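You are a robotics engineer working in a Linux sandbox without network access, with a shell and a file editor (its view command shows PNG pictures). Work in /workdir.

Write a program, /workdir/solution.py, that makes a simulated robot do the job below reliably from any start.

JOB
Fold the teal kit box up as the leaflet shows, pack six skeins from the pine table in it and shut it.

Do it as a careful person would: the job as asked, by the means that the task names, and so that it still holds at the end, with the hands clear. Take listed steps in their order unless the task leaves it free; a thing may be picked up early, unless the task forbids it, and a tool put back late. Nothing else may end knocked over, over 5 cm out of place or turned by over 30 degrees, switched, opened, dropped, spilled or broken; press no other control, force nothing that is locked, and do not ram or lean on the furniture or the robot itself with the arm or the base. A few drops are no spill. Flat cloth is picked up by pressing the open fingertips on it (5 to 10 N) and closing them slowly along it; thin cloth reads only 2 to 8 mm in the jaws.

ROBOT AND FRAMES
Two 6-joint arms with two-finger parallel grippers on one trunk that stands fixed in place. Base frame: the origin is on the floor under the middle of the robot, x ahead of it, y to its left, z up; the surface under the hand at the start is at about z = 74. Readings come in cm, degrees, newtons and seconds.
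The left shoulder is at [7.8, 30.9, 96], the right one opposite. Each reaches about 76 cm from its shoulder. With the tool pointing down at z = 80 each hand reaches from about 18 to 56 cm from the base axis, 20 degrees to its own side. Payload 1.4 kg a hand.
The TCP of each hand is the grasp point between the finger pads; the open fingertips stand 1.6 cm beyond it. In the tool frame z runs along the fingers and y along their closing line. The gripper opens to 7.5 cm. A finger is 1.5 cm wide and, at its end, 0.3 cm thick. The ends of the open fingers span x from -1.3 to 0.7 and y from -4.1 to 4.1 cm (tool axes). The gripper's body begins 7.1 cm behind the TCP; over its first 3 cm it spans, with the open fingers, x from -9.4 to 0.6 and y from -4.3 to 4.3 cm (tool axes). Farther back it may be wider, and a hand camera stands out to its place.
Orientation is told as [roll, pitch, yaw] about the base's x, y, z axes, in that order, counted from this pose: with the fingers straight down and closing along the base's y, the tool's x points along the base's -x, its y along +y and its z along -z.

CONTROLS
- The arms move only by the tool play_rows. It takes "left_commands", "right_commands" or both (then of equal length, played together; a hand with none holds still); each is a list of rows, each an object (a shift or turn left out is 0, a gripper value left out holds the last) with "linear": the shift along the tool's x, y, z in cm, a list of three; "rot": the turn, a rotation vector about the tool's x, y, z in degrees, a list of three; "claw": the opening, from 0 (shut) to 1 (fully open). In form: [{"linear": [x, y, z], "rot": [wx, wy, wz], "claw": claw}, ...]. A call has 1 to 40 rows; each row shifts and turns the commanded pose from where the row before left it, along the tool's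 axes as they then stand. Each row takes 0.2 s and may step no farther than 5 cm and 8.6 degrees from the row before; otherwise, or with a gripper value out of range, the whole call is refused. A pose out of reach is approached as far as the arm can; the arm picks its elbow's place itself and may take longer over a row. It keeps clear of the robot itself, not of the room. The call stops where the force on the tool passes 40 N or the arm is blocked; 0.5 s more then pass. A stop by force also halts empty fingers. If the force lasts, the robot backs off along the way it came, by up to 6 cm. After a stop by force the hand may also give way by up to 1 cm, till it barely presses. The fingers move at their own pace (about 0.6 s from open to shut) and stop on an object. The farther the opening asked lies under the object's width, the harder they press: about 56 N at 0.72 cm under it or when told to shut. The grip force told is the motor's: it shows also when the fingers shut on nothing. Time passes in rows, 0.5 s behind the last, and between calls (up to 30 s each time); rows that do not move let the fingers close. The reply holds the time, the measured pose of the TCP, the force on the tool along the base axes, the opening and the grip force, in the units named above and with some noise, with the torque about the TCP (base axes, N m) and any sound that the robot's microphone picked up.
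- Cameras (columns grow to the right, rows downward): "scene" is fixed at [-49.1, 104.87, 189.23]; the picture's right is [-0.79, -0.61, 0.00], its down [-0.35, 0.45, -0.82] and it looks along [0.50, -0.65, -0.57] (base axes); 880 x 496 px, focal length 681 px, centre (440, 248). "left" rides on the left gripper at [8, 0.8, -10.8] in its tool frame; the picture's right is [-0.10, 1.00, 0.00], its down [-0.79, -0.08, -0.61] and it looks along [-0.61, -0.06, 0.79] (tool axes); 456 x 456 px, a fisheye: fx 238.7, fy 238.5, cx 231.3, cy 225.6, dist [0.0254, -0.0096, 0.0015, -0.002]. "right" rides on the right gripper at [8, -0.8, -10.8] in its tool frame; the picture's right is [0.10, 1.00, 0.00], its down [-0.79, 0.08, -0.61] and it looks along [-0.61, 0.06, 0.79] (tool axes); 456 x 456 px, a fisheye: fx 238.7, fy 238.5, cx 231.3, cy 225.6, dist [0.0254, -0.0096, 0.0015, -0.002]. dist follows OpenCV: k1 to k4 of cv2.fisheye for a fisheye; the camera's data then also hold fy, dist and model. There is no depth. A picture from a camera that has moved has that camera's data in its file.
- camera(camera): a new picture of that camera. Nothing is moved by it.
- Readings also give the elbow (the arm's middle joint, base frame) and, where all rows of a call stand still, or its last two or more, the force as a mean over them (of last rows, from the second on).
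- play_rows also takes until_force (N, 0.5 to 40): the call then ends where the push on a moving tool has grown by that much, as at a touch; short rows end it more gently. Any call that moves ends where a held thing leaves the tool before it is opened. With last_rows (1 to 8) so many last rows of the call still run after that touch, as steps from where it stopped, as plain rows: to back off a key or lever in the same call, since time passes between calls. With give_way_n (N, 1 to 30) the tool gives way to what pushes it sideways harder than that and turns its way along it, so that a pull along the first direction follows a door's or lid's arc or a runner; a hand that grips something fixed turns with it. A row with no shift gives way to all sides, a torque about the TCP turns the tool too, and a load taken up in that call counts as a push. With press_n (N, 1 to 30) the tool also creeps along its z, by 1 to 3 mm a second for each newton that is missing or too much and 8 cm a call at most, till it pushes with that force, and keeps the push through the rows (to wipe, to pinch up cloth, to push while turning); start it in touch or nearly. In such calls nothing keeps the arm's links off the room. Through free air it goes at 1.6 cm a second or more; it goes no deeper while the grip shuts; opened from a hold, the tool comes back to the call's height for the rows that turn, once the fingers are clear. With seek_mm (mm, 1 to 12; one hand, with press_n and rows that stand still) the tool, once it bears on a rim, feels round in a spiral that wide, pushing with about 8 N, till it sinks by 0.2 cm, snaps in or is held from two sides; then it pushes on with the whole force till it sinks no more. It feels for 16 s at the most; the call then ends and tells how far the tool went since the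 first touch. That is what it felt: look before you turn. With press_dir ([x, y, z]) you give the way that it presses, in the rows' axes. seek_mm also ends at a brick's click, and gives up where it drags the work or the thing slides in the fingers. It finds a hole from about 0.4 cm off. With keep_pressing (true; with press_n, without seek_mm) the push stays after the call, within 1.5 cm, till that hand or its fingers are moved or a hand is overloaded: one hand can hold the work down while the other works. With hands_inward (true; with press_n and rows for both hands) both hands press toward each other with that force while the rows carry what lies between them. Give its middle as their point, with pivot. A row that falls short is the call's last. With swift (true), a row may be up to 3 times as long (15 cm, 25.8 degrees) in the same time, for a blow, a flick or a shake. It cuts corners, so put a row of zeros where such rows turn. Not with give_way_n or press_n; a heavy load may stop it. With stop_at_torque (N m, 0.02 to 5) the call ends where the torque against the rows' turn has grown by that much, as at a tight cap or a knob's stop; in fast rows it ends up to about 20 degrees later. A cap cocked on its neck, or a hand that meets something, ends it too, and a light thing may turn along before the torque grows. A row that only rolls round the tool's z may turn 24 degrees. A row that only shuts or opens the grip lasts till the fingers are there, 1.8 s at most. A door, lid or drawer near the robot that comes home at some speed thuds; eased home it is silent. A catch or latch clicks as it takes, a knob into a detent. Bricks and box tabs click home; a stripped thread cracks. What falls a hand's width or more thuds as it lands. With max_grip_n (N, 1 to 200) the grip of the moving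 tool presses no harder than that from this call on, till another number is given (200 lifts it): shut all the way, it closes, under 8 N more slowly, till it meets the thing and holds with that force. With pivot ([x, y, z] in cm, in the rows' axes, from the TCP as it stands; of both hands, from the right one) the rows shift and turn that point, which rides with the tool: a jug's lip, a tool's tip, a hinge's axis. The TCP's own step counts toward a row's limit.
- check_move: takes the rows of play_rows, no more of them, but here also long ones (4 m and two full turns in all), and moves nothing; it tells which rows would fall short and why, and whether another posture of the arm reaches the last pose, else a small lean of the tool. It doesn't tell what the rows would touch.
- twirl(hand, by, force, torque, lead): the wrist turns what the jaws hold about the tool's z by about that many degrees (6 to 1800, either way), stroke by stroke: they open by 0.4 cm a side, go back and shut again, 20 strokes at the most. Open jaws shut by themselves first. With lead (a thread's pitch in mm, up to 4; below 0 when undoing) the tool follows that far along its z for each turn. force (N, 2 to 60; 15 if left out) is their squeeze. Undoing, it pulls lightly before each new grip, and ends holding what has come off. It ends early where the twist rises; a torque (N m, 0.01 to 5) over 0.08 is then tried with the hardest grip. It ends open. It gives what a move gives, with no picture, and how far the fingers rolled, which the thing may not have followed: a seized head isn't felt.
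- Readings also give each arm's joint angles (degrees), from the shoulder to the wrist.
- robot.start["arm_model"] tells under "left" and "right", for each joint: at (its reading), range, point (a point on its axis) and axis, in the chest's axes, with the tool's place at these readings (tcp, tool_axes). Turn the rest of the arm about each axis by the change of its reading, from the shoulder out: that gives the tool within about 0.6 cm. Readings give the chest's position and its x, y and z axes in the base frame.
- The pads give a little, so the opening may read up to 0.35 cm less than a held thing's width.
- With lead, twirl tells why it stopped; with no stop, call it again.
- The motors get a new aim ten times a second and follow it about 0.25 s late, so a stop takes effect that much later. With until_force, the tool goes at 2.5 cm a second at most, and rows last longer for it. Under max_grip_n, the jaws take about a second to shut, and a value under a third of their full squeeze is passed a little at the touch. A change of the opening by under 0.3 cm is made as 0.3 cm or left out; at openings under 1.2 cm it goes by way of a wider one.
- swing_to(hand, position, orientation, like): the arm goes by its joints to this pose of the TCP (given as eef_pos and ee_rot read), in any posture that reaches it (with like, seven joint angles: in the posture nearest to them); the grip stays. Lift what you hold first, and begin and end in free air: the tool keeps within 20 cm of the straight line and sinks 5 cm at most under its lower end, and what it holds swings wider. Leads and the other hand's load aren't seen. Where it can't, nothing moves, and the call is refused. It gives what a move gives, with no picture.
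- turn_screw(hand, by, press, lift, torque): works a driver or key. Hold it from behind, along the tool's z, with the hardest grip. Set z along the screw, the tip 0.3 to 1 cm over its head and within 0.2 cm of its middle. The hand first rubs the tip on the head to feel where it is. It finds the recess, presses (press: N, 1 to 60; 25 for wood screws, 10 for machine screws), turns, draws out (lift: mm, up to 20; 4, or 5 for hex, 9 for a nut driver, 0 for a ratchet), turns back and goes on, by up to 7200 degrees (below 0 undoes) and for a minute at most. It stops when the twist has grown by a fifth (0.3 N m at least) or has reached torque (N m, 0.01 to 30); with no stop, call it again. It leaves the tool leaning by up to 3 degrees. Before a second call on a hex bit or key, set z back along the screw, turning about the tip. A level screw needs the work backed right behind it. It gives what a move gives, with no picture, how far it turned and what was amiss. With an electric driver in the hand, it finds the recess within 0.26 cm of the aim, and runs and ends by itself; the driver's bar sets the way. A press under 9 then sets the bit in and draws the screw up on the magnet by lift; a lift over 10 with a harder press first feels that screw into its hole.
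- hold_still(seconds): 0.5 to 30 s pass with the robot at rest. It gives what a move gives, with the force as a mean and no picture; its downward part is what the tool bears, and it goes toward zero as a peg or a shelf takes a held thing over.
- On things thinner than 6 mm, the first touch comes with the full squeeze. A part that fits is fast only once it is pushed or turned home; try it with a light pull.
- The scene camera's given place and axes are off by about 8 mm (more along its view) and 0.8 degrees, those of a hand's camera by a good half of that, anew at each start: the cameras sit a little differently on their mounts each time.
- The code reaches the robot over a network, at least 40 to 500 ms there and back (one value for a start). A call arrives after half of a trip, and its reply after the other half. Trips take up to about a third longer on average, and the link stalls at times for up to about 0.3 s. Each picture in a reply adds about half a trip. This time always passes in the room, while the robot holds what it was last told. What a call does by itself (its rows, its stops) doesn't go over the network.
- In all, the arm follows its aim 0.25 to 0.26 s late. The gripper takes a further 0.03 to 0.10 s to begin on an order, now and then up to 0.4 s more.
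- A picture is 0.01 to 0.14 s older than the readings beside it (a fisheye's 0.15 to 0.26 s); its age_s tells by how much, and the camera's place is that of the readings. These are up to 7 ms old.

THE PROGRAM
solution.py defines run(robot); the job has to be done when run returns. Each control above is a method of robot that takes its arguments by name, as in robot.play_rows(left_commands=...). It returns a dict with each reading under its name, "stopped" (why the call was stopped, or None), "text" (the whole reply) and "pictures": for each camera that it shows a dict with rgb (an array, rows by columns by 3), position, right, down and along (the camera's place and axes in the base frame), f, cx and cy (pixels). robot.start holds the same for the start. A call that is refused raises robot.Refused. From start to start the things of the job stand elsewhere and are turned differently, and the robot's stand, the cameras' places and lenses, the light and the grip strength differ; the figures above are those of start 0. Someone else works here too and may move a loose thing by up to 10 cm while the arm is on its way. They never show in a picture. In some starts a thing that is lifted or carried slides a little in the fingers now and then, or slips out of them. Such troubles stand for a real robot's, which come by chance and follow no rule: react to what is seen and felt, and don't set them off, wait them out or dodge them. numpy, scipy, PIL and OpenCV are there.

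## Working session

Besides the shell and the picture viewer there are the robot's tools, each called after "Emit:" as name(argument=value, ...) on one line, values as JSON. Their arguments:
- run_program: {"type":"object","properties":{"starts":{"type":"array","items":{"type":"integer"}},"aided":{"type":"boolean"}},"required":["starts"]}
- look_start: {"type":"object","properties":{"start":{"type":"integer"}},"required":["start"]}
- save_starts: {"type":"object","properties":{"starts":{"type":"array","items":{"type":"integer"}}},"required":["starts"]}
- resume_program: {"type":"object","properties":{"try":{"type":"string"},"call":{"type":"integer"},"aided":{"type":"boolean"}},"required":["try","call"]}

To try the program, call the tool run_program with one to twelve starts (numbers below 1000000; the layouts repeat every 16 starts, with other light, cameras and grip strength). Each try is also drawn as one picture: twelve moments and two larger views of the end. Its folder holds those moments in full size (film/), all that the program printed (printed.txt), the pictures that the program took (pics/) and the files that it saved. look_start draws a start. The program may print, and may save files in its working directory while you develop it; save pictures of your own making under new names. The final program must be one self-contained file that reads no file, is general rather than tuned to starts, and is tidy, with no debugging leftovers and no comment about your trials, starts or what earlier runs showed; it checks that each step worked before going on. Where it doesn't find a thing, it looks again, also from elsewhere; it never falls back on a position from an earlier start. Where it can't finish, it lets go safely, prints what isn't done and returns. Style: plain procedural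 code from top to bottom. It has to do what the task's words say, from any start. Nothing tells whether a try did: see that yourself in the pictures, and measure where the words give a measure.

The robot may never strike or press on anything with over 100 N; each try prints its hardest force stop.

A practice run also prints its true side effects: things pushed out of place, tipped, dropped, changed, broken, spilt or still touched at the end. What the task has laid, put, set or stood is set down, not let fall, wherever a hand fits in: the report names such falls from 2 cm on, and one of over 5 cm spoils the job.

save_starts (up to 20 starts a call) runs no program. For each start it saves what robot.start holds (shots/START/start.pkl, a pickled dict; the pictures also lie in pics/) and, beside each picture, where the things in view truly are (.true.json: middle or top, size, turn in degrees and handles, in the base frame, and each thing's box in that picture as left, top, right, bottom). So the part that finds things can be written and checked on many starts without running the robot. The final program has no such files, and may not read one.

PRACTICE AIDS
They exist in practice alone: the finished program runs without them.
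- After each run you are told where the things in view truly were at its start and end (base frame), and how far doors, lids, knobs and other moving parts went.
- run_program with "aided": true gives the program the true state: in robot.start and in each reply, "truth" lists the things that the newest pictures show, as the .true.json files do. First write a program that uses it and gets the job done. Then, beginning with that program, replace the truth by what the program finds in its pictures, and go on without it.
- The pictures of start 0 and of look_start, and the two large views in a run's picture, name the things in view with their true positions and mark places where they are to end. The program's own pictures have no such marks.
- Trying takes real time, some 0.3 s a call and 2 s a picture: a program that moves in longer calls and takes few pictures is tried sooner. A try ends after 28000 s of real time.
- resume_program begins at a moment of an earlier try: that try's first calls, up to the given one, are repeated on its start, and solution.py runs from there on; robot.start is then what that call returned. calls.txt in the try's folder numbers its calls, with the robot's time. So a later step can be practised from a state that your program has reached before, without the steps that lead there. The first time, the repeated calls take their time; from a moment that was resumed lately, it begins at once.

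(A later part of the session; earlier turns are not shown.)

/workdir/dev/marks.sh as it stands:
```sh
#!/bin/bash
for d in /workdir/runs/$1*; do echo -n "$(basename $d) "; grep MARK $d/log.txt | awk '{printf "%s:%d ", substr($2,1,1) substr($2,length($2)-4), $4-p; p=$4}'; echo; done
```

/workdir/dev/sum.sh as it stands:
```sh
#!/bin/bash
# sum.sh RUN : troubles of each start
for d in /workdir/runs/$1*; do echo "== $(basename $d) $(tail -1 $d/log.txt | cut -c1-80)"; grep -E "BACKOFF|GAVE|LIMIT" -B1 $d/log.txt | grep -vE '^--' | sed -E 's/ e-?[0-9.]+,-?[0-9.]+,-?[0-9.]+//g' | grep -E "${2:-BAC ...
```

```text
truly, at the start (base frame, cm): teal kit box middle [32.4, -3.8, 74.1], turned -96.0 degrees; skein middle [61.5, 10.8, 75.3], turned -134.0 degrees; teal kit box inside top [32.6, -3.8, 74.3], turned -96.0 degrees; skein middle [39.5, -28.5, 75.3], turned -20.0 degrees; skein middle [29.8, 15.1, 75.3], turned 171.0 degrees; skein middle [31.6, -27.8, 75.3], turned -54.0 degrees; skein middle [42.7, 17.7, 75.3], turned -147.0 degrees; skein middle [47.1, -33.2, 75.3], turned 12.0 degrees; leaf pair middle [27.5, 42.2, 79.5], turned 0.0 degrees; leaf pair middle [27.5, 47.4, 79.5], turned 0.0 degrees; leaf pair middle [27.5, 37.0, 79.5], turned 0.0 degrees; leaf pair middle [27.5, 52.6, 79.5], turned 0.0 degrees; leaf pair middle [27.5, 31.8, 79.5], turned 0.0 degrees; leaf stand middle [27.5, 42.2, 75.5], turned -90.0 degrees; white planter middle [39.5, 54.5, 76.7], turned -90.0 degrees; teal kit box right side middle [31.1, -15.7, 74.1], turned to 0.0 degrees (shut 90.0, open 0.0)
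truly, at the end (base frame, cm): teal kit box inside top [34.0, 0.0, 74.3], turned -89.0 degrees; leaf pair middle [27.5, 31.8, 79.5], turned 0.0 degrees; leaf pair middle [27.5, 37.0, 79.5], turned 0.0 degrees; leaf pair middle [27.5, 42.2, 79.5], turned 0.0 degrees; teal kit box right side middle [34.0, -9.7, 76.5], turned to 89.6 degrees (shut 90.0, open 0.0); teal kit box left side middle [33.7, 9.6, 76.5], turned to 89.5 degrees (shut 90.0, open 0.0); teal kit box left lid wing middle [34.2, 9.0, 76.9], turned to 94.5 degrees (shut 90.0, open 0.0); leaf stand middle [27.5, 42.2, 75.5], turned -90.0 degrees; leaf pair middle [27.5, 47.4, 79.5], turned 0.0 degrees; leaf pair middle [27.5, 52.6, 79.5], turned 0.0 degrees; teal kit box lid middle [34.5, 0.0, 78.6], turned to 94.5 degrees (shut 90.0, open 0.0); teal kit box wall top middle [27.2, -0.1, 78.9], turned to 80.7 degrees (shut 90.0, open 0.0); teal kit box inner wall middle [27.6, -0.1, 76.7], turned to 98.3 degrees (shut 90.0, open 0.0); teal kit box lid flap middle [28.1, -0.1, 76.5], turned to 85.2 degrees (shut 90.0, open 0.0); teal kit box front wall middle [26.9, -0.1, 76.5], turned to 89.5 degrees (shut 90.0, open 0.0); teal kit box back wall middle [40.9, 0.1, 76.5], turned to 87.5 degrees (shut 90.0, open 0.0)
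truly, parts that move: teal kit box right side turns from 90 (shut) to 0 (open) degrees: 0 at the start, 0 to 159.3 on the way, 89.6 at the end; teal kit box left side turns from 90 (shut) to 0 (open) degrees: 0 at the start, 0 to 160.1 on the way, 89.5 at the end; teal kit box left front ear turns from 90 (shut) to 0 (open) degrees: -0 at the start, -76.4 to 151 on the way, 89.6 at the end; teal kit box right back ear turns from 90 (shut) to 0 (open) degrees: 0 at the start, -73.9 to 151.7 on the way, 89.4 at the end; teal kit box right front ear turns from 90 (shut) to 0 (open) degrees: -0 at the start, -73.9 to 150.8 on the way, 89.6 at the end; teal kit box left back ear turns from 90 (shut) to 0 (open) degrees: 0 at the start, -76.4 to 150.8 on the way, 89.5 at the end; teal kit box back wall turns from 90 (shut) to 0 (open) degrees: -0 at the start, -1 to 90.5 on the way, 87.5 at the end; teal kit box left lid wing turns from 90 (shut) to 0 (open) degrees: 0 at the start, -0.8 to 163.3 on the way, 94.5 at the end

start 71: the program ran to its end; ended at 1226 s after 741 calls; force stops 0; side effects: none; picture: runs/090_start71/film.png
truly, at the start (base frame, cm): teal kit box middle [38.8, 3.0, 74.1], turned -88.0 degrees; skein middle [23.3, -20.6, 75.3], turned -82.0 degrees; teal kit box inside top [39.0, 3.0, 74.3], turned -88.0 degrees; skein middle [47.6, 26.2, 75.3], turned -132.0 degrees; skein middle [30.4, 23.2, 75.3], turned -168.0 degrees; skein middle [47.4, -24.0, 75.3], turned 50.0 degrees; skein middle [39.3, 24.1, 75.3], turned -139.0 degrees; skein middle [30.8, -19.7, 75.3], turned -31.0 degrees; teal kit box right front ear middle [29.7, -9.3, 74.1], turned to -0.0 degrees (shut 90.0, open 0.0); teal kit box left side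 middle [38.5, 15.0, 74.1], turned to 0.0 degrees (shut 90.0, open 0.0); teal kit box left front ear middle [29.0, 14.7, 74.1], turned to -0.0 degrees (shut 90.0, open 0.0); teal kit box right side middle [39.2, -9.0, 74.1], turned to 0.0 degrees (shut 90.0, open 0.0); teal kit box front wall middle [29.5, 2.7, 74.1], turned to -0.0 degrees (shut 90.0, open 0.0); teal kit box wall top middle [26.8, 2.7, 74.1], turned to -0.0 degrees (shut 90.0, open 0.0); teal kit box left back ear middle [47.7, 15.3, 74.1], turned to 0.0 degrees (shut 90.0, open 0.0); teal kit box inner wall middle [24.2, 2.6, 74.1], turned to -0.0 degrees (shut 90.0, open 0.0)
truly, at the end (base frame, cm): teal kit box inside top [34.0, 1.2, 74.3], turned -90.0 degrees; leaf pair middle [27.5, 41.8, 79.5], turned 0.0 degrees; teal kit box left side middle [33.9, 10.8, 76.5], turned to 89.7 degrees (shut 90.0, open 0.0); teal kit box left lid wing middle [34.4, 10.2, 76.8], turned to 94.5 degrees (shut 90.0, open 0.0); teal kit box right side middle [33.8, -8.5, 76.5], turned to 89.9 degrees (shut 90.0, open 0.0); leaf pair middle [27.5, 47.0, 79.5], turned 0.0 degrees; teal kit box lid middle [34.6, 1.2, 78.6], turned to 94.7 degrees (shut 90.0, open 0.0); teal kit box wall top middle [27.3, 1.2, 78.9], turned to 80.8 degrees (shut 90.0, open 0.0); leaf pair middle [27.5, 52.2, 79.5], turned 0.0 degrees; teal kit box inner wall middle [27.6, 1.2, 76.6], turned to 98.2 degrees (shut 90.0, open 0.0); teal kit box lid flap middle [28.1, 1.2, 76.4], turned to 84.9 degrees (shut 90.0, open 0.0); teal kit box front wall middle [26.9, 1.2, 76.5], turned to 89.5 degrees (shut 90.0, open 0.0); leaf stand middle [27.5, 52.2, 75.5], turned -90.0 degrees; teal kit box back wall middle [40.9, 1.1, 76.5], turned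 to 87.5 degrees (shut 90.0, open 0.0); leaf pair middle [27.5, 57.4, 79.5], turned 0.0 degrees; leaflet middle [63.8, -39.0, 87.3], turned -92.0 degrees
truly, parts that move: teal kit box right front ear turns from 90 (shut) to 0 (open) degrees: -0 at the start, -76.5 to 150.8 on the way, 89.6 at the end; teal kit box left side turns from 90 (shut) to 0 (open) degrees: 0 at the start, 0 to 159.7 on the way, 89.7 at the end; teal kit box left front ear turns from 90 (shut) to 0 (open) degrees: -0 at the start, -75.1 to 151.6 on the way, 89.6 at the end; teal kit box right side turns from 90 (shut) to 0 (open) degrees: 0 at the start, 0 to 160.1 on the way, 89.9 at the end; teal kit box front wall turns from 90 (shut) to 0 (open) degrees: -0 at the start, -0 to 90.6 on the way, 89.5 at the end; teal kit box wall top turns from 90 (shut) to 0 (open) degrees: -0 at the start, -0.5 to 98.2 on the way, 80.8 at the end; teal kit box left back ear turns from 90 (shut) to 0 (open) degrees: 0 at the start, -75 to 151 on the way, 89.4 at the end; teal kit box inner wall turns from 90 (shut) to 0 (open) degrees: -0 at the start, -0.1 to 110 on the way, 98.2 at the end
```

```bash
cd /workdir; dev/sum.sh 090 | cut -c1-200; dev/marks.sh 090 | cut -c1-200
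```

```text
== 090_start60 FINISHED
   in -2.4,0.4,0.2,0.0 -2.7,6.6,0.2,0.0 2.7,5.8,0.2,0.0 3.1,-6.5,0.2,0.0 2.6,-0.1,0.2,0.0 -2.2,-5.8,0.2,0.0
== 090_start61 FINISHED
   BACKOFF Mishap('no skein in the jaws')
   in -2.3,-0.1,0.2,0.0 -2.7,5.7,0.2,0.0 2.5,5.8,0.2,0.0 3.0,-6.4,0.2,0.0 3.0,-0.4,0.2,0.0 -2.3,-6.1,0.2,0.0
== 090_start62 FINISHED
   in -2.3,0.0,0.2,0.0 -2.2,5.9,0.2,0.0 2.8,6.1,0.2,0.0 2.8,-6.0,0.2,0.0 2.7,-0.2,0.2,0.0 -2.5,-5.9,0.2,0.0
== 090_start63 FINISHED
   in -2.4,-0.1,0.2,0.0 2.8,5.8,0.2,0.0 2.8,-6.0,0.2,0.0 2.7,0.0,0.2,0.0 -2.5,5.7,0.2,0.0 -2.8,-5.9,0.2,0.0
== 090_start64 FINISHED
   in -2.5,5.8,0.2,0.0 2.5,-0.0,0.2,0.0 2.4,5.9,0.2,0.0 2.7,-6.0,0.2,0.0 -2.4,-5.8,0.2,0.0 -2.9,0.1,0.2,0.0
== 090_start65 FINISHED
   BACKOFF Mishap('no skein in the jaws')
   BACKOFF Mishap('a hand fell short')
   in -1.9,5.8,0.2,0.0 4.3,5.8,0.2,0.0 -3.6,1.4,1.2,36.0 4.1,-7.2,0.2,0.0 5.4,-0.4,0.6,7.0 -2.5,-6.1,0.2,0.0
== 090_start66 FINISHED
   BACKOFF Mishap('no skein in the jaws')
   in -2.3,5.8,0.2,0.0 3.0,0.2,0.2,0.0 2.7,6.0,0.2,0.0 2.7,-5.7,0.2,0.0 -2.6,-6.8,0.2,0.0 -2.1,-0.4,0.2,0.0
== 090_start67 FINISHED
   in -2.4,0.0,0.2,0.0 -2.2,-5.7,0.2,0.0 -2.6,6.1,0.2,0.0 2.9,5.9,0.2,0.0 2.8,-6.3,0.2,0.0 2.7,-0.2,0.2,0.0
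== 090_start68 FINISHED
   in -2.3,5.8,0.2,0.0 2.4,0.4,0.2,0.0 3.0,6.5,0.2,0.0 2.9,-5.6,0.2,0.0 -2.4,-6.1,0.2,0.0 -2.7,-0.4,0.2,0.0
== 090_start69 FINISHED
   in -2.2,5.9,0.2,0.0 -2.6,-6.6,0.2,0.0 2.7,0.2,0.2,0.0 2.6,-5.7,0.2,0.0 2.8,6.1,0.2,0.0 -2.3,-0.2,0.2,0.0
== 090_start70 FINISHED
   in -2.7,0.2,0.2,0.0 -2.5,5.9,0.2,0.0 2.9,5.9,0.2,0.0 3.0,-5.9,0.2,0.0 2.7,-0.1,0.2,0.0 -2.4,-6.1,0.2,0.0
== 090_start71 FINISHED
   in -2.2,-6.0,0.2,0.0 2.5,5.8,0.2,0.0 3.1,-5.8,0.2,0.0 2.6,-0.2,0.2,0.0 -2.7,5.9,0.2,0.0 -2.1,-0.2,0.2,0.0
090_start60 gready:122 fsides:86 f_ears:42 sfront:16 lfront:46 f_ears:55 s_back:16 f_wing:67 f_wing:54 f_flap:24 ppack:229 sshut:39 
090_start61 gready:92 fsides:87 f_ears:42 sfront:16 lfront:46 f_ears:56 s_back:16 f_wing:67 f_wing:54 f_flap:31 ppack:244 sshut:39 
090_start62 gready:93 fsides:87 f_ears:42 sfront:16 lfront:45 f_ears:57 s_back:16 f_wing:67 f_wing:54 f_flap:24 ppack:217 sshut:39 
090_start63 gready:84 fsides:87 f_ears:44 sfront:16 lfront:47 f_ears:57 s_back:16 f_wing:71 f_wing:67 f_flap:24 ppack:221 sshut:39 
090_start64 gready:107 fsides:84 f_ears:42 sfront:18 lfront:46 f_ears:78 s_back:16 f_wing:67 f_wing:54 f_flap:24 ppack:211 sshut:41 
090_start65 gready:117 fsides:86 f_ears:63 sfront:16 lfront:46 f_ears:56 s_back:16 f_wing:73 f_wing:67 f_flap:26 ppack:515 sshut:102 
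090_start66 gready:111 fsides:84 f_ears:42 sfront:16 lfront:47 f_ears:56 s_back:16 f_wing:67 f_wing:54 f_flap:24 ppack:243 sshut:39 
090_start67 gready:141 fsides:85 f_ears:42 sfront:16 lfront:47 f_ears:57 s_back:16 f_wing:67 f_wing:67 f_flap:24 ppack:213 sshut:39 
090_start68 gready:130 fsides:89 f_ears:42 sfront:16 lfront:49 f_ears:63 s_back:16 f_wing:67 f_wing:61 f_flap:24 ppack:258 sshut:39 
090_start69 gready:116 fsides:88 f_ears:42 sfront:16 lfront:45 f_ears:56 s_back:16 f_wing:67 f_wing:54 f_flap:24 ppack:211 sshut:39 
090_start70 gready:119 fsides:84 f_ears:42 sfront:16 lfront:55 f_ears:56 s_back:16 f_wing:67 f_wing:54 f_flap:24 ppack:230 sshut:39 
090_start71 gready:77 fsides:87 f_ears:42 sfront:16 lfront:47 f_ears:56 s_back:16 f_wing:67 f_wing:54 f_flap:24 ppack:216 sshut:39 
```

```bash
cd /workdir; awk '/MARK fold_flap/{p=1} /MARK pack/{p=0} p' runs/090_start65/log.txt | grep -E "INSIDE|BACKOFF|SKEINS|TEXT|GRASP" | cut -c1-290 | head -70
```

```text
   INSIDE true
   SKEINS 29.8,24.0 36.8,24.0 36.9,-27.5 43.9,23.9 44.2,-25.7 51.8,-22.6
   GRASP 44.0,23.8,74.0 7.5,20.0,0.0
   INSIDE 3.0,5.8,0.0 true 2.6,5.8,0.2,0.0
   SKEINS 29.7,24.0 36.7,24.0 37.0,-27.5 44.2,-25.7 51.9,-22.6
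   GRASP 52.0,-22.7,74.0 7.5,20.0,0.0
   BACKOFF Mishap('no skein in the jaws')
   INSIDE 2.6,5.8,0.2 true 2.6,5.8,0.2,0.0
   SKEINS 29.7,24.0 36.7,24.0 36.9,-27.5 44.1,-25.7 54.9,-15.0
   GRASP 55.2,-14.9,74.0 7.5,20.0,0.0
   TEXT ['stopped in row 1 (right hand): the force on the tool passed its limit at 43 N (the readings are from after the stop); the commanded pose is now the measured one']
   INSIDE 3.7,-7.0,0.0 true 2.5,0.1,1.4,72.0 3.4,-7.0,0.2,0.0
   SKEINS 29.7,24.0 36.8,24.0 37.0,-27.5 44.2,-25.7
   GRASP 36.9,23.9,74.0 7.5,20.0,0.0
   INSIDE 3.3,5.6,-0.1 3.7,-7.3,-0.2 true 2.9,5.6,0.2,0.0 2.6,-0.7,1.4,90.0 3.4,-7.2,0.2,0.0
   SKEINS 29.7,24.0 36.9,-27.5 44.1,-25.8
   GRASP 44.3,-25.7,74.0 7.5,20.0,0.0
   INSIDE 4.3,-6.7,0.2 4.2,6.2,0.3 5.5,0.0,0.6 true 4.3,5.9,0.2,0.0 -3.3,-1.0,1.2,90.0 4.1,-7.1,0.2,0.0 5.6,-0.4,0.6,9.0
   SKEINS 29.7,24.0 36.9,-27.5
   GRASP 29.7,24.0,74.0 7.5,6.7,0.0
   TEXT ['right hand out of reach, approached as far as the arm can: row 8 (row 8: the arm would meet the other arm; short by 0.9 cm and 3.0 degrees)']
   BACKOFF Mishap('a hand fell short')
   INSIDE -1.6,5.7,0.0 4.7,5.6,-0.0 4.3,-7.4,-0.1 5.7,-0.6,0.2 true -2.1,5.6,0.2,0.0 4.2,5.8,0.2,0.0 -3.3,-1.1,1.4,90.0 4.1,-7.1,0.2,0.0 5.5,-0.4,0.6,9.0
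   SKEINS 36.9,-27.5
   GRASP 37.0,-27.5,74.0 7.5,20.0,0.0
   INSIDE -2.7,-6.1,0.3 -3.7,0.5,1.0 -2.2,5.7,0.3 3.8,-7.2,0.2 4.9,-0.6,0.6 4.0,5.7,0.4 true -1.9,5.8,0.2,0.0 4.3,5.8,0.2,0.0 -3.6,1.4,1.2,36.0 4.1,-7.2,0.2,0.0 5.4,-0.4,0.6,7.0 -2.5,-6.1,0.2,0.0
```

```bash
cd /workdir; ls; cat dev/L.sh; wc -l src/*
```

```text
__pycache__
dev
exp.sh
mk.sh
pics
runs
shots
solution.py
src
src_082
start0
tmp
x
#!/bin/bash
# L.sh RUNDIR [from-regex] : compact log (drops travel/home lines without changes)
cat /workdir/runs/$1*/log.txt | sed -n "/${2:-.}/,\$p" | grep -vE '^[0-9]+ (travel|rise|wait)[^|]*\| *$' | sed -E 's/ e-?[0-9.]+,-?[0-9.]+,-?[0-9.]+//g; s/<(work|check|fold|slide|with_front_held)//' | cut -c1-${3:-170}
   142 src/a_geometry.py
   107 src/b_card.py
   190 src/c_vision.py
   196 src/d_motion.py
   130 src/dev.py
   205 src/e_seeing.py
   222 src/f_space.py
   114 src/g_walls.py
   143 src/h_front.py
   189 src/i_back.py
    76 src/j_pack.py
   130 src/k_shut.py
    39 src/t_cal.py
    32 src/t_cal2.py
    45 src/t_cal3.py
    11 src/t_cal4.py
    43 src/t_cal5.py
    24 src/t_flat.py
    12 src/t_map.py
    28 src/t_map2.py
    49 src/z_run.py
  2127 total
```

```bash
cd /workdir; cat src/j_pack.py; cat src/f_space.py
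```

```text
# ------------------------------------------------------------------ packing

SLOTS = np.array([(x, y, CARD) for x in (2.8, -2.3) for y in (5.7, -5.7, 0)])


def free_spot(slot, others):
    """The best spot near a slot for a skein and the fingers beside it, and how far it is clear of the other skeins."""
    spots = np.array([slot + (x, y, 0) for x in np.linspace(-.8, .8, 9) for y in np.linspace(-1, 1, 11) if abs(slot[1] + y) < 5.8])
    clear = np.full(len(spots), .3)
    for p in others:
        for side, least in ((0, 2 * SKEIN_RADIUS), (2.6, 2.6), (-2.6, 2.6)):
            clear = np.minimum(clear, np.linalg.norm((spots + side * Y - p)[:, :2], axis=1) - least)
    best = np.argmax(clear - .2 * np.linalg.norm(spots - slot, axis=1))
    return spots[best], clear[best]


def next_move(inside):
    """Which skein in the box has to be laid anew, or None if one is to be fetched, and the spot where it goes; None if all lie well."""
    slots = linear_sum_assignment(np.linalg.norm(np.reshape(inside, (-1, 1, 3)) - SLOTS, axis=2) ** 2)[1]
    if any(p[2] > 1.2 for p in inside):
        k = np.argmax([p[2] for p in inside])
    elif len(inside) >= 6:
        return None
    else:
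        spot, clear = free_spot(SLOTS[min(set(range(6)) - set(slots))], inside)
        if clear > -.15:
            return None, spot
        k = np.argmax([np.linalg.norm(p - SLOTS[slot]) * (np.linalg.norm(p - spot) < 6) for p, slot in zip(inside, slots)])
    return k, free_spot(SLOTS[slots[k]], inside[:k] + inside[k + 1:])[0]


def lay_in(s, spot, lean):
    """Carry the held skein over the side wall and set it down on the box's floor, leaning as nearly as may be as it was taken."""
    def at(x, y, height):
        return waypoint(s, stance(0, lean), [x + .35, y, CARD + 1.3 + height])

    x, y = spot[0], s * spot[1]
    lean = np.clip(lean, 12 if x > 0 else 0, min(22, 2.5 * (S.box[0, 3] + x - 27)))
    if fingertip(s)[1] > 15.5:
        go(s, at(x, 15.5, 5.3), carrying=True)
    else:
        rise(s, 6.9)
    go(s, at(x, y, 5.3), carrying=True)
    go(s, at(x, y, 3), speed=8, carrying=True)
    settle(s)
    go(s, at(x, y, -.1), speed=5, carrying=True)
    release_skein(s, opening(s) + 1)


def pack():
    S.place, s = place_at(34.5), 1
    for _ in range(16):
        try:
            pull_box(S.place)
            inside = packed_skeins(s)
            plan = next_move(inside)
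            if plan is None:
                return
            k, spot = plan
            if k is None:
                S.skeins = find_skeins(6 - len(inside))
                if not S.skeins:
                    raise GiveUp(f'only {len(inside)} skeins were found')
                place = max(S.skeins, key=lambda p: p[0] + 40 * ((p[1] - S.box[1, 3]) * spot[1] > 0))
                s = 1 if place[1] > S.box[1, 3] else -1
                lean = take_skein(s, place)
            else:
                s = 1 if inside[k][1] > 0 else -1
                lean = grasp_skein(s, apply(S.box, inside[k]), apply(S.box, np.delete(inside, k, 0)))
            lay_in(s, spot, lean)
            rise(s, 14)
        except Mishap:
            back_off()
    raise GiveUp('six skeins could not be laid in the box')
# ------------------------------------------------------------------ trying and trying again

def back_off():
    """Let go gently, take the hands straight up and then aside; a hand that can't get past the robot's body first goes farther out."""
    for s in HAND:
        with suppress(Mishap):
            if holds_skein(s):
                sink(s, 1.4)
        with suppress(Mishap):
            rise(s, 0, min(OPEN, opening(s) + 1.2))
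    for s in sorted(HAND, key=lambda s: -S.hand[s].goal.pose[2, 3]):
        height = np.clip(S.hand[s].goal.pose[2, 3] - TABLE + 8, 17, 24)
        for out in (0, 0, 4, 4):
            with suppress(Mishap):
                rise(s, height, out=out)
                home(s)
                break


def let_go(s, height=10, gap=None):
    rise(s, height, gap)
    home(s)


def work(what, action, check, tries=3):
    """Do a step till its check, which looks at the outcome, finds it done."""
    for _ in range(tries):
        try:
            action()
        except Mishap:
            back_off()
        if check():
            return
    raise GiveUp(what)


# ------------------------------------------------------------------ skeins

SKEIN_GRIP = 14


def holds_skein(s):
    return S.hand[s].goal.gap == 0 and opening(s) > 2


def over_skein(s, place, height, gap, lean=None, turn=0.):
    """The waypoint that has the jaws round a skein at `place` if height is 0; a hand that leans far also turns outward."""
    lean = lean_at(s, place) if lean is None else lean
    out, far = (place - S.arm[s].point[0]) * [1, s, 0], np.clip((lean - 20) / 12, 0, 1)
    R = rot(Z * (turn + np.degrees(np.arctan2(out[1], out[0])) * far))
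    return waypoint(s, R @ stance(0, lean), place * [1, s, 1] + R @ [.35 - .5 * far * height, 0, 1.3 + height], gap, axes=np.eye(4))


def lean_at(s, place):
    """Near the robot the hand stands upright, to keep its camera off the robot's body; far out it leans as much as it must."""
    lean = np.clip(2.5 * (place[0] - 27), -6, 20)
    while lean < 48 and joints_for(s, over_skein(s, place, 0, 0, lean).pose @ inv(TIP))[2] < STRAIGHTEST + 14:
        lean += 2
    return lean


def best_grasp(s, place, others):
    """The gap, lean and turn with which the fingers best keep clear of the card and of the other skeins."""
    def drawback(grasp):
        pose = over_skein(s, place, 0, *grasp).pose
        fingers = apply(pose, [(x, side * y, -up) for up in np.arange(0, 6, .5) for x in np.linspace(.7, -.7 - .9 * up, 6)
                               for y in np.linspace(SKEIN_RADIUS, grasp[0] / 2 + .3 + .28 * up, 4) for side in (1, -1)])
        clear = [np.maximum(np.linalg.norm((fingers - p)[:, :2], axis=1) - SKEIN_RADIUS, fingers[:, 2] - p[2] - SKEIN_HEIGHT).min() for p in others]
        clear.append(card.query(fingers)[0].min() - .3)
        q = joints_for(s, pose @ inv(TIP)) - S.hand[s].offset
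        return max(0, .6 - min(clear)) + .002 * abs(grasp[2]) + .1 * (OPEN - grasp[0]) + .05 * np.abs(q - np.clip(q, *S.arm[s].range.T)).sum()

    frames, lean = panel_frames(S.angles), lean_at(s, place)
    card = KDTree(apply(S.box, np.concatenate([placed(frames, part.panel, part.point) for part in (EDGES, FACES)])))
    return min([(gap, lean * cosd(turn), turn) for gap in (OPEN, 6.6, 5.8) for turn in range(-90, 91, 15)], key=drawback)


def grasp_skein(s, place, others):
    """Grasp a skein and lift it over the others; gives the hand's lean."""
    gap, lean, turn = best_grasp(s, place, others)
    travel(s, over_skein(s, place, 7, gap, lean, turn))
    go(s, over_skein(s, place, 3, gap, lean, turn), speed=8)
    settle(s, .3)
    go(s, over_skein(s, place, 0, gap, lean, turn), speed=8)
    grip(s, 0, SKEIN_GRIP)
    if not holds_skein(s):
        raise Mishap('no skein in the jaws')
    go(s, over_skein(s, place, 3.3, 0, lean, turn), speed=10, carrying=True)
    return lean


def take_skein(s, place):
    """Look from close by at the skein that was seen at this place on the table, and pick it up."""
    travel(s, over_skein(s, place, 7, OPEN))
    seen = sorted(loose_skeins(*picture(s)), key=lambda p: np.linalg.norm(p - place))
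    if not seen or np.linalg.norm(seen[0] - place) > 2.5:
        raise Mishap('the skein is not where it was')
    return grasp_skein(s, seen[0], seen[1:] + [p for p in S.skeins if np.linalg.norm(p - place) > 3])


def release_skein(s, gap):
    if not holds_skein(s):
        raise Mishap('the skein has slipped')
    grip(s, gap)
    rise(s, 9)


# ------------------------------------------------------------------ making room

def working_place():
    """A place straight before the robot where the blank is clear of other things and leaves a strip of table on its left."""
    def drawback(y):
        box = on_table(40, y)
        around = on_map(S.room, apply(box, EDGES.point[EDGES.point[:, 0] > 0])).min()
        strip = on_map(S.room, apply(box, [(x, 24, 0) for x in range(-10, 9, 2)])).min()
        return 3 * max(0, 3 - around) + max(0, 3.2 - strip) + .03 * abs(y)

    return on_table(40, min(np.arange(-5, 7.1, .5), key=drawback))


def first_side():
    """The side wall that is handier to fold where the blank lies."""
    return min(HAND, key=lambda s: abs(apply(S.box, Y * 15 * s)[0] - 38) + 2 * s)


def hindrance(points, goal):
    """By how much skeins at these points would be in the way of the blank as it goes to its goal, or of the hands there."""
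    swept = np.concatenate([apply(blend(S.box, goal, share), EDGES.point[::2]) for share in np.linspace(0, 1, 6)])
    clear = np.linalg.norm(points[:, None, :2] - swept[:, :2], axis=2).min(1)
    x, y, _ = apply(inv(goal), points).T
    lanes = np.interp(x, [-16, -10, 6, 12], [21, 23, 23, 20]) - np.abs(y)
    x, y, _ = apply(inv(S.box), points).T
    first_lane = np.minimum(np.interp(x, [-8, -4, 6, 11], [0, 22.5, 22.5, 0]) - np.abs(y), y * first_side())
    return sum(np.maximum(0, v) for v in (3.6 - clear, lanes, first_lane, 18.5 - np.abs(points[:, 1])))


def parking_spot(s, others, goal):
    """The best free spot on a hand's side for a skein."""
    spots = np.array([(x, s * y, TABLE) for x in np.arange(25, 56, .5) for y in np.arange(16, 38, .5)])
    spacing = np.linalg.norm(spots[:, None] - np.array(others), axis=2).min(1)
    cost = (hindrance(spots, goal) + np.maximum(0, .6 - np.minimum(.6, (np.abs(apply(inv(goal), spots)[:, 1]) - 23)))
            + 3 * np.maximum(0, 3.2 - on_map(S.room, spots)) + np.maximum(0, 2.5 - on_map(S.room, spots + 6 * X))
            + 3 * np.maximum(0, 6.6 - spacing) + .02 * np.abs(spots[:, 0] - 30) + .01 * np.abs(spots[:, 1]))
    return spots[cost.argmin()]


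def make_room(goal):
    """Set aside the skeins that are in the way or hard to reach, the nearest first."""
    def troublesome(place):
        return hindrance(place[None], goal)[0] > .6 or place[0] > 57

    def side_of(place):
        return 1 if apply(inv(S.box), place)[1] > 0 else -1

    def clear():
        for k, place in enumerate(S.skeins):
            if troublesome(place):
                s = side_of(place)
                take_skein(s, place)
                S.skeins[k] = parking_spot(s, S.skeins[:k] + S.skeins[k + 1:], goal)
                go(s, over_skein(s, S.skeins[k], 3.6, 0), carrying=True)
                go(s, over_skein(s, S.skeins[k], -.05, 0), speed=6, carrying=True)
                release_skein(s, OPEN)
                home(s)

    def check():
        S.skeins = find_skeins(6)
        return not any(map(troublesome, S.skeins))

    if not check():
        work('the skeins could not be set aside', clear, check, 6)


def apart(a, b, shift, turn):
    """Whether two places of the box differ by more than this shift or this turn."""
    return np.linalg.norm((a - b)[:2, 3]) > shift or abs(heading_of(inv(a) @ b)) > turn


def confirm_place(s):
    """Look from where a hand hovers; a box that is no longer where the step was planned for ends the try."""
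    planned = S.box
    if look(s) and apart(S.box, planned, 1.3, 4):
        raise Mishap('the box has been moved')
    S.box = planned


def folded(s, rests, least):
    """Look at creases that should have come to rest at these angles; tells whether the first of them is beyond `least`."""
    inspect(s, list(rests), (rests, {}))
    home(s)
    return S.angles[next(iter(rests))] > least


def bring(s, slide, goal):
    """Slide the box till it is seen to be at its goal."""
    def check():
        inspect(s)
        home(s)
        return not apart(S.box, goal, 1.2, 3)

    if apart(S.box, goal, 1.2, 3):
        work('the box could not be slid into place', slide, check)


def shift_box(s, goal):
    """Take the box by an upright side wall and slide it to its goal."""
    def at_wall(height, gap, box=None):
        return waypoint(s, stance(0, np.clip(2.5 * (S.box[0, 3] - 28), 0, 10)), [1, 9.7, height], gap, axes=box)

    def slide():
        travel(s, at_wall(10, 4.5))
        confirm_place(s)
        go(s, at_wall(3.1, 4.5), speed=10)
        go(s, at_wall(3.1, .8), speed=5)
        grip(s, 0, 25)
        go(s, at_wall(3.1, 0, goal), speed=6)
        S.box = goal
        let_go(s, 10, 3)

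    bring(s, slide, goal)
```

```bash
cd /workdir; grep -n -E "MARK|GRASP|INSIDE|BACKOFF|STOP|stop" runs/090_start65/log.txt | cut -c1-220 | sed -n 1,80p
```

```text
43:   GRASP 36.6,20.0,74.0 7.5,20.0,0.0
55:   GRASP 45.3,20.5,74.0 7.5,20.0,0.0
67:   GRASP 58.1,20.9,74.0 7.5,20.0,0.0
83:MARK get_ready call 117 time 159.8 | 
164:MARK fold_sides call 203 time 307.3 | sR=88 beR=-43 feR=-43 sL=95 feL=-43 beL=-43
222:MARK fold_front_ears call 266 time 439.3 | sR=89 beR=-43 feR=89 sL=90 feL=89 beL=-43
237:MARK start_front call 282 time 469.0 | sR=89 beR=-43 feR=89 sL=90 feL=88 beL=-43 front=21 rim=1
262:   TEXT ['stopped in row 2 (left hand): the held thing left the tool; the commanded pose is now the measured one']
283:MARK lock_front call 328 time 544.3 | sR=90 beR=-43 feR=90 sL=90 feL=90 beL=-43 front=89 rim=92 inner=87
334:MARK fold_back_ears call 384 time 664.8 | sR=90 beR=89 feR=90 sL=90 feL=90 beL=90 front=89 rim=88 inner=91
349:MARK start_back call 400 time 698.9 | sR=90 beR=88 feR=90 sL=90 feL=90 beL=90 back=24 front=89 rim=88 inner=91 wR=1
412:MARK fold_left_wing call 473 time 843.9 | sR=90 beR=90 feR=90 sL=90 feL=90 beL=89 back=42 front=89 rim=85 inner=94 wR=1 wL=91
472:MARK fold_right_wing call 540 time 979.7 | sR=90 beR=90 feR=90 sL=90 feL=90 beL=89 back=45 front=89 rim=84 inner=96 wR=93 wL=91
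495:MARK fold_flap call 566 time 1032.1 | sR=90 beR=90 feR=90 sL=90 feL=90 beL=89 back=43 front=89 rim=83 inner=96 wR=93 wL=91 lid=1 flap=54
517:   INSIDE true
524:   GRASP 44.0,23.8,74.0 7.5,20.0,0.0
545:   INSIDE 3.0,5.8,0.0 true 2.6,5.8,0.2,0.0
552:   GRASP 52.0,-22.7,74.0 7.5,20.0,0.0
557:   BACKOFF Mishap('no skein in the jaws')
569:   INSIDE 2.6,5.8,0.2 true 2.6,5.8,0.2,0.0
576:   GRASP 55.2,-14.9,74.0 7.5,20.0,0.0
590:   TEXT ['stopped in row 1 (right hand): the force on the tool passed its limit at 43 N (the readings are from after the stop); the commanded pose is now the measured one']
599:   INSIDE 3.7,-7.0,0.0 true 2.5,0.1,1.4,72.0 3.4,-7.0,0.2,0.0
634:   GRASP 36.9,23.9,74.0 7.5,20.0,0.0
664:   INSIDE 3.3,5.6,-0.1 3.7,-7.3,-0.2 true 2.9,5.6,0.2,0.0 2.6,-0.7,1.4,90.0 3.4,-7.2,0.2,0.0
699:   GRASP 44.3,-25.7,74.0 7.5,20.0,0.0
720:   INSIDE 4.3,-6.7,0.2 4.2,6.2,0.3 5.5,0.0,0.6 true 4.3,5.9,0.2,0.0 -3.3,-1.0,1.2,90.0 4.1,-7.1,0.2,0.0 5.6,-0.4,0.6,9.0
755:   GRASP 29.7,24.0,74.0 7.5,6.7,0.0
781:   BACKOFF Mishap('a hand fell short')
793:   INSIDE -1.6,5.7,0.0 4.7,5.6,-0.0 4.3,-7.4,-0.1 5.7,-0.6,0.2 true -2.1,5.6,0.2,0.0 4.2,5.8,0.2,0.0 -3.3,-1.1,1.4,90.0 4.1,-7.1,0.2,0.0 5.5,-0.4,0.6,9.0
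828:   GRASP 37.0,-27.5,74.0 7.5,20.0,0.0
855:   INSIDE -2.7,-6.1,0.3 -3.7,0.5,1.0 -2.2,5.7,0.3 3.8,-7.2,0.2 4.9,-0.6,0.6 4.0,5.7,0.4 true -1.9,5.8,0.2,0.0 4.3,5.8,0.2,0.0 -3.6,1.4,1.2,36.0 4.1,-7.2,0.2,0.0 5.4,-0.4,0.6,7.0 -2.5,-6.1,0.2,0.0
856:MARK pack call 1081 time 1774.5 | sR=89 beR=88 feR=90 sL=90 feL=90 beL=87 back=35 front=89 rim=82 inner=98 wR=93 wL=91 flap=53
946:MARK shut call 1183 time 1976.8 | sR=89 beR=90 feR=90 sL=90 feL=90 beL=90 back=89 front=89 rim=80 inner=99 wR=88 wL=91 lid=93 flap=87
```

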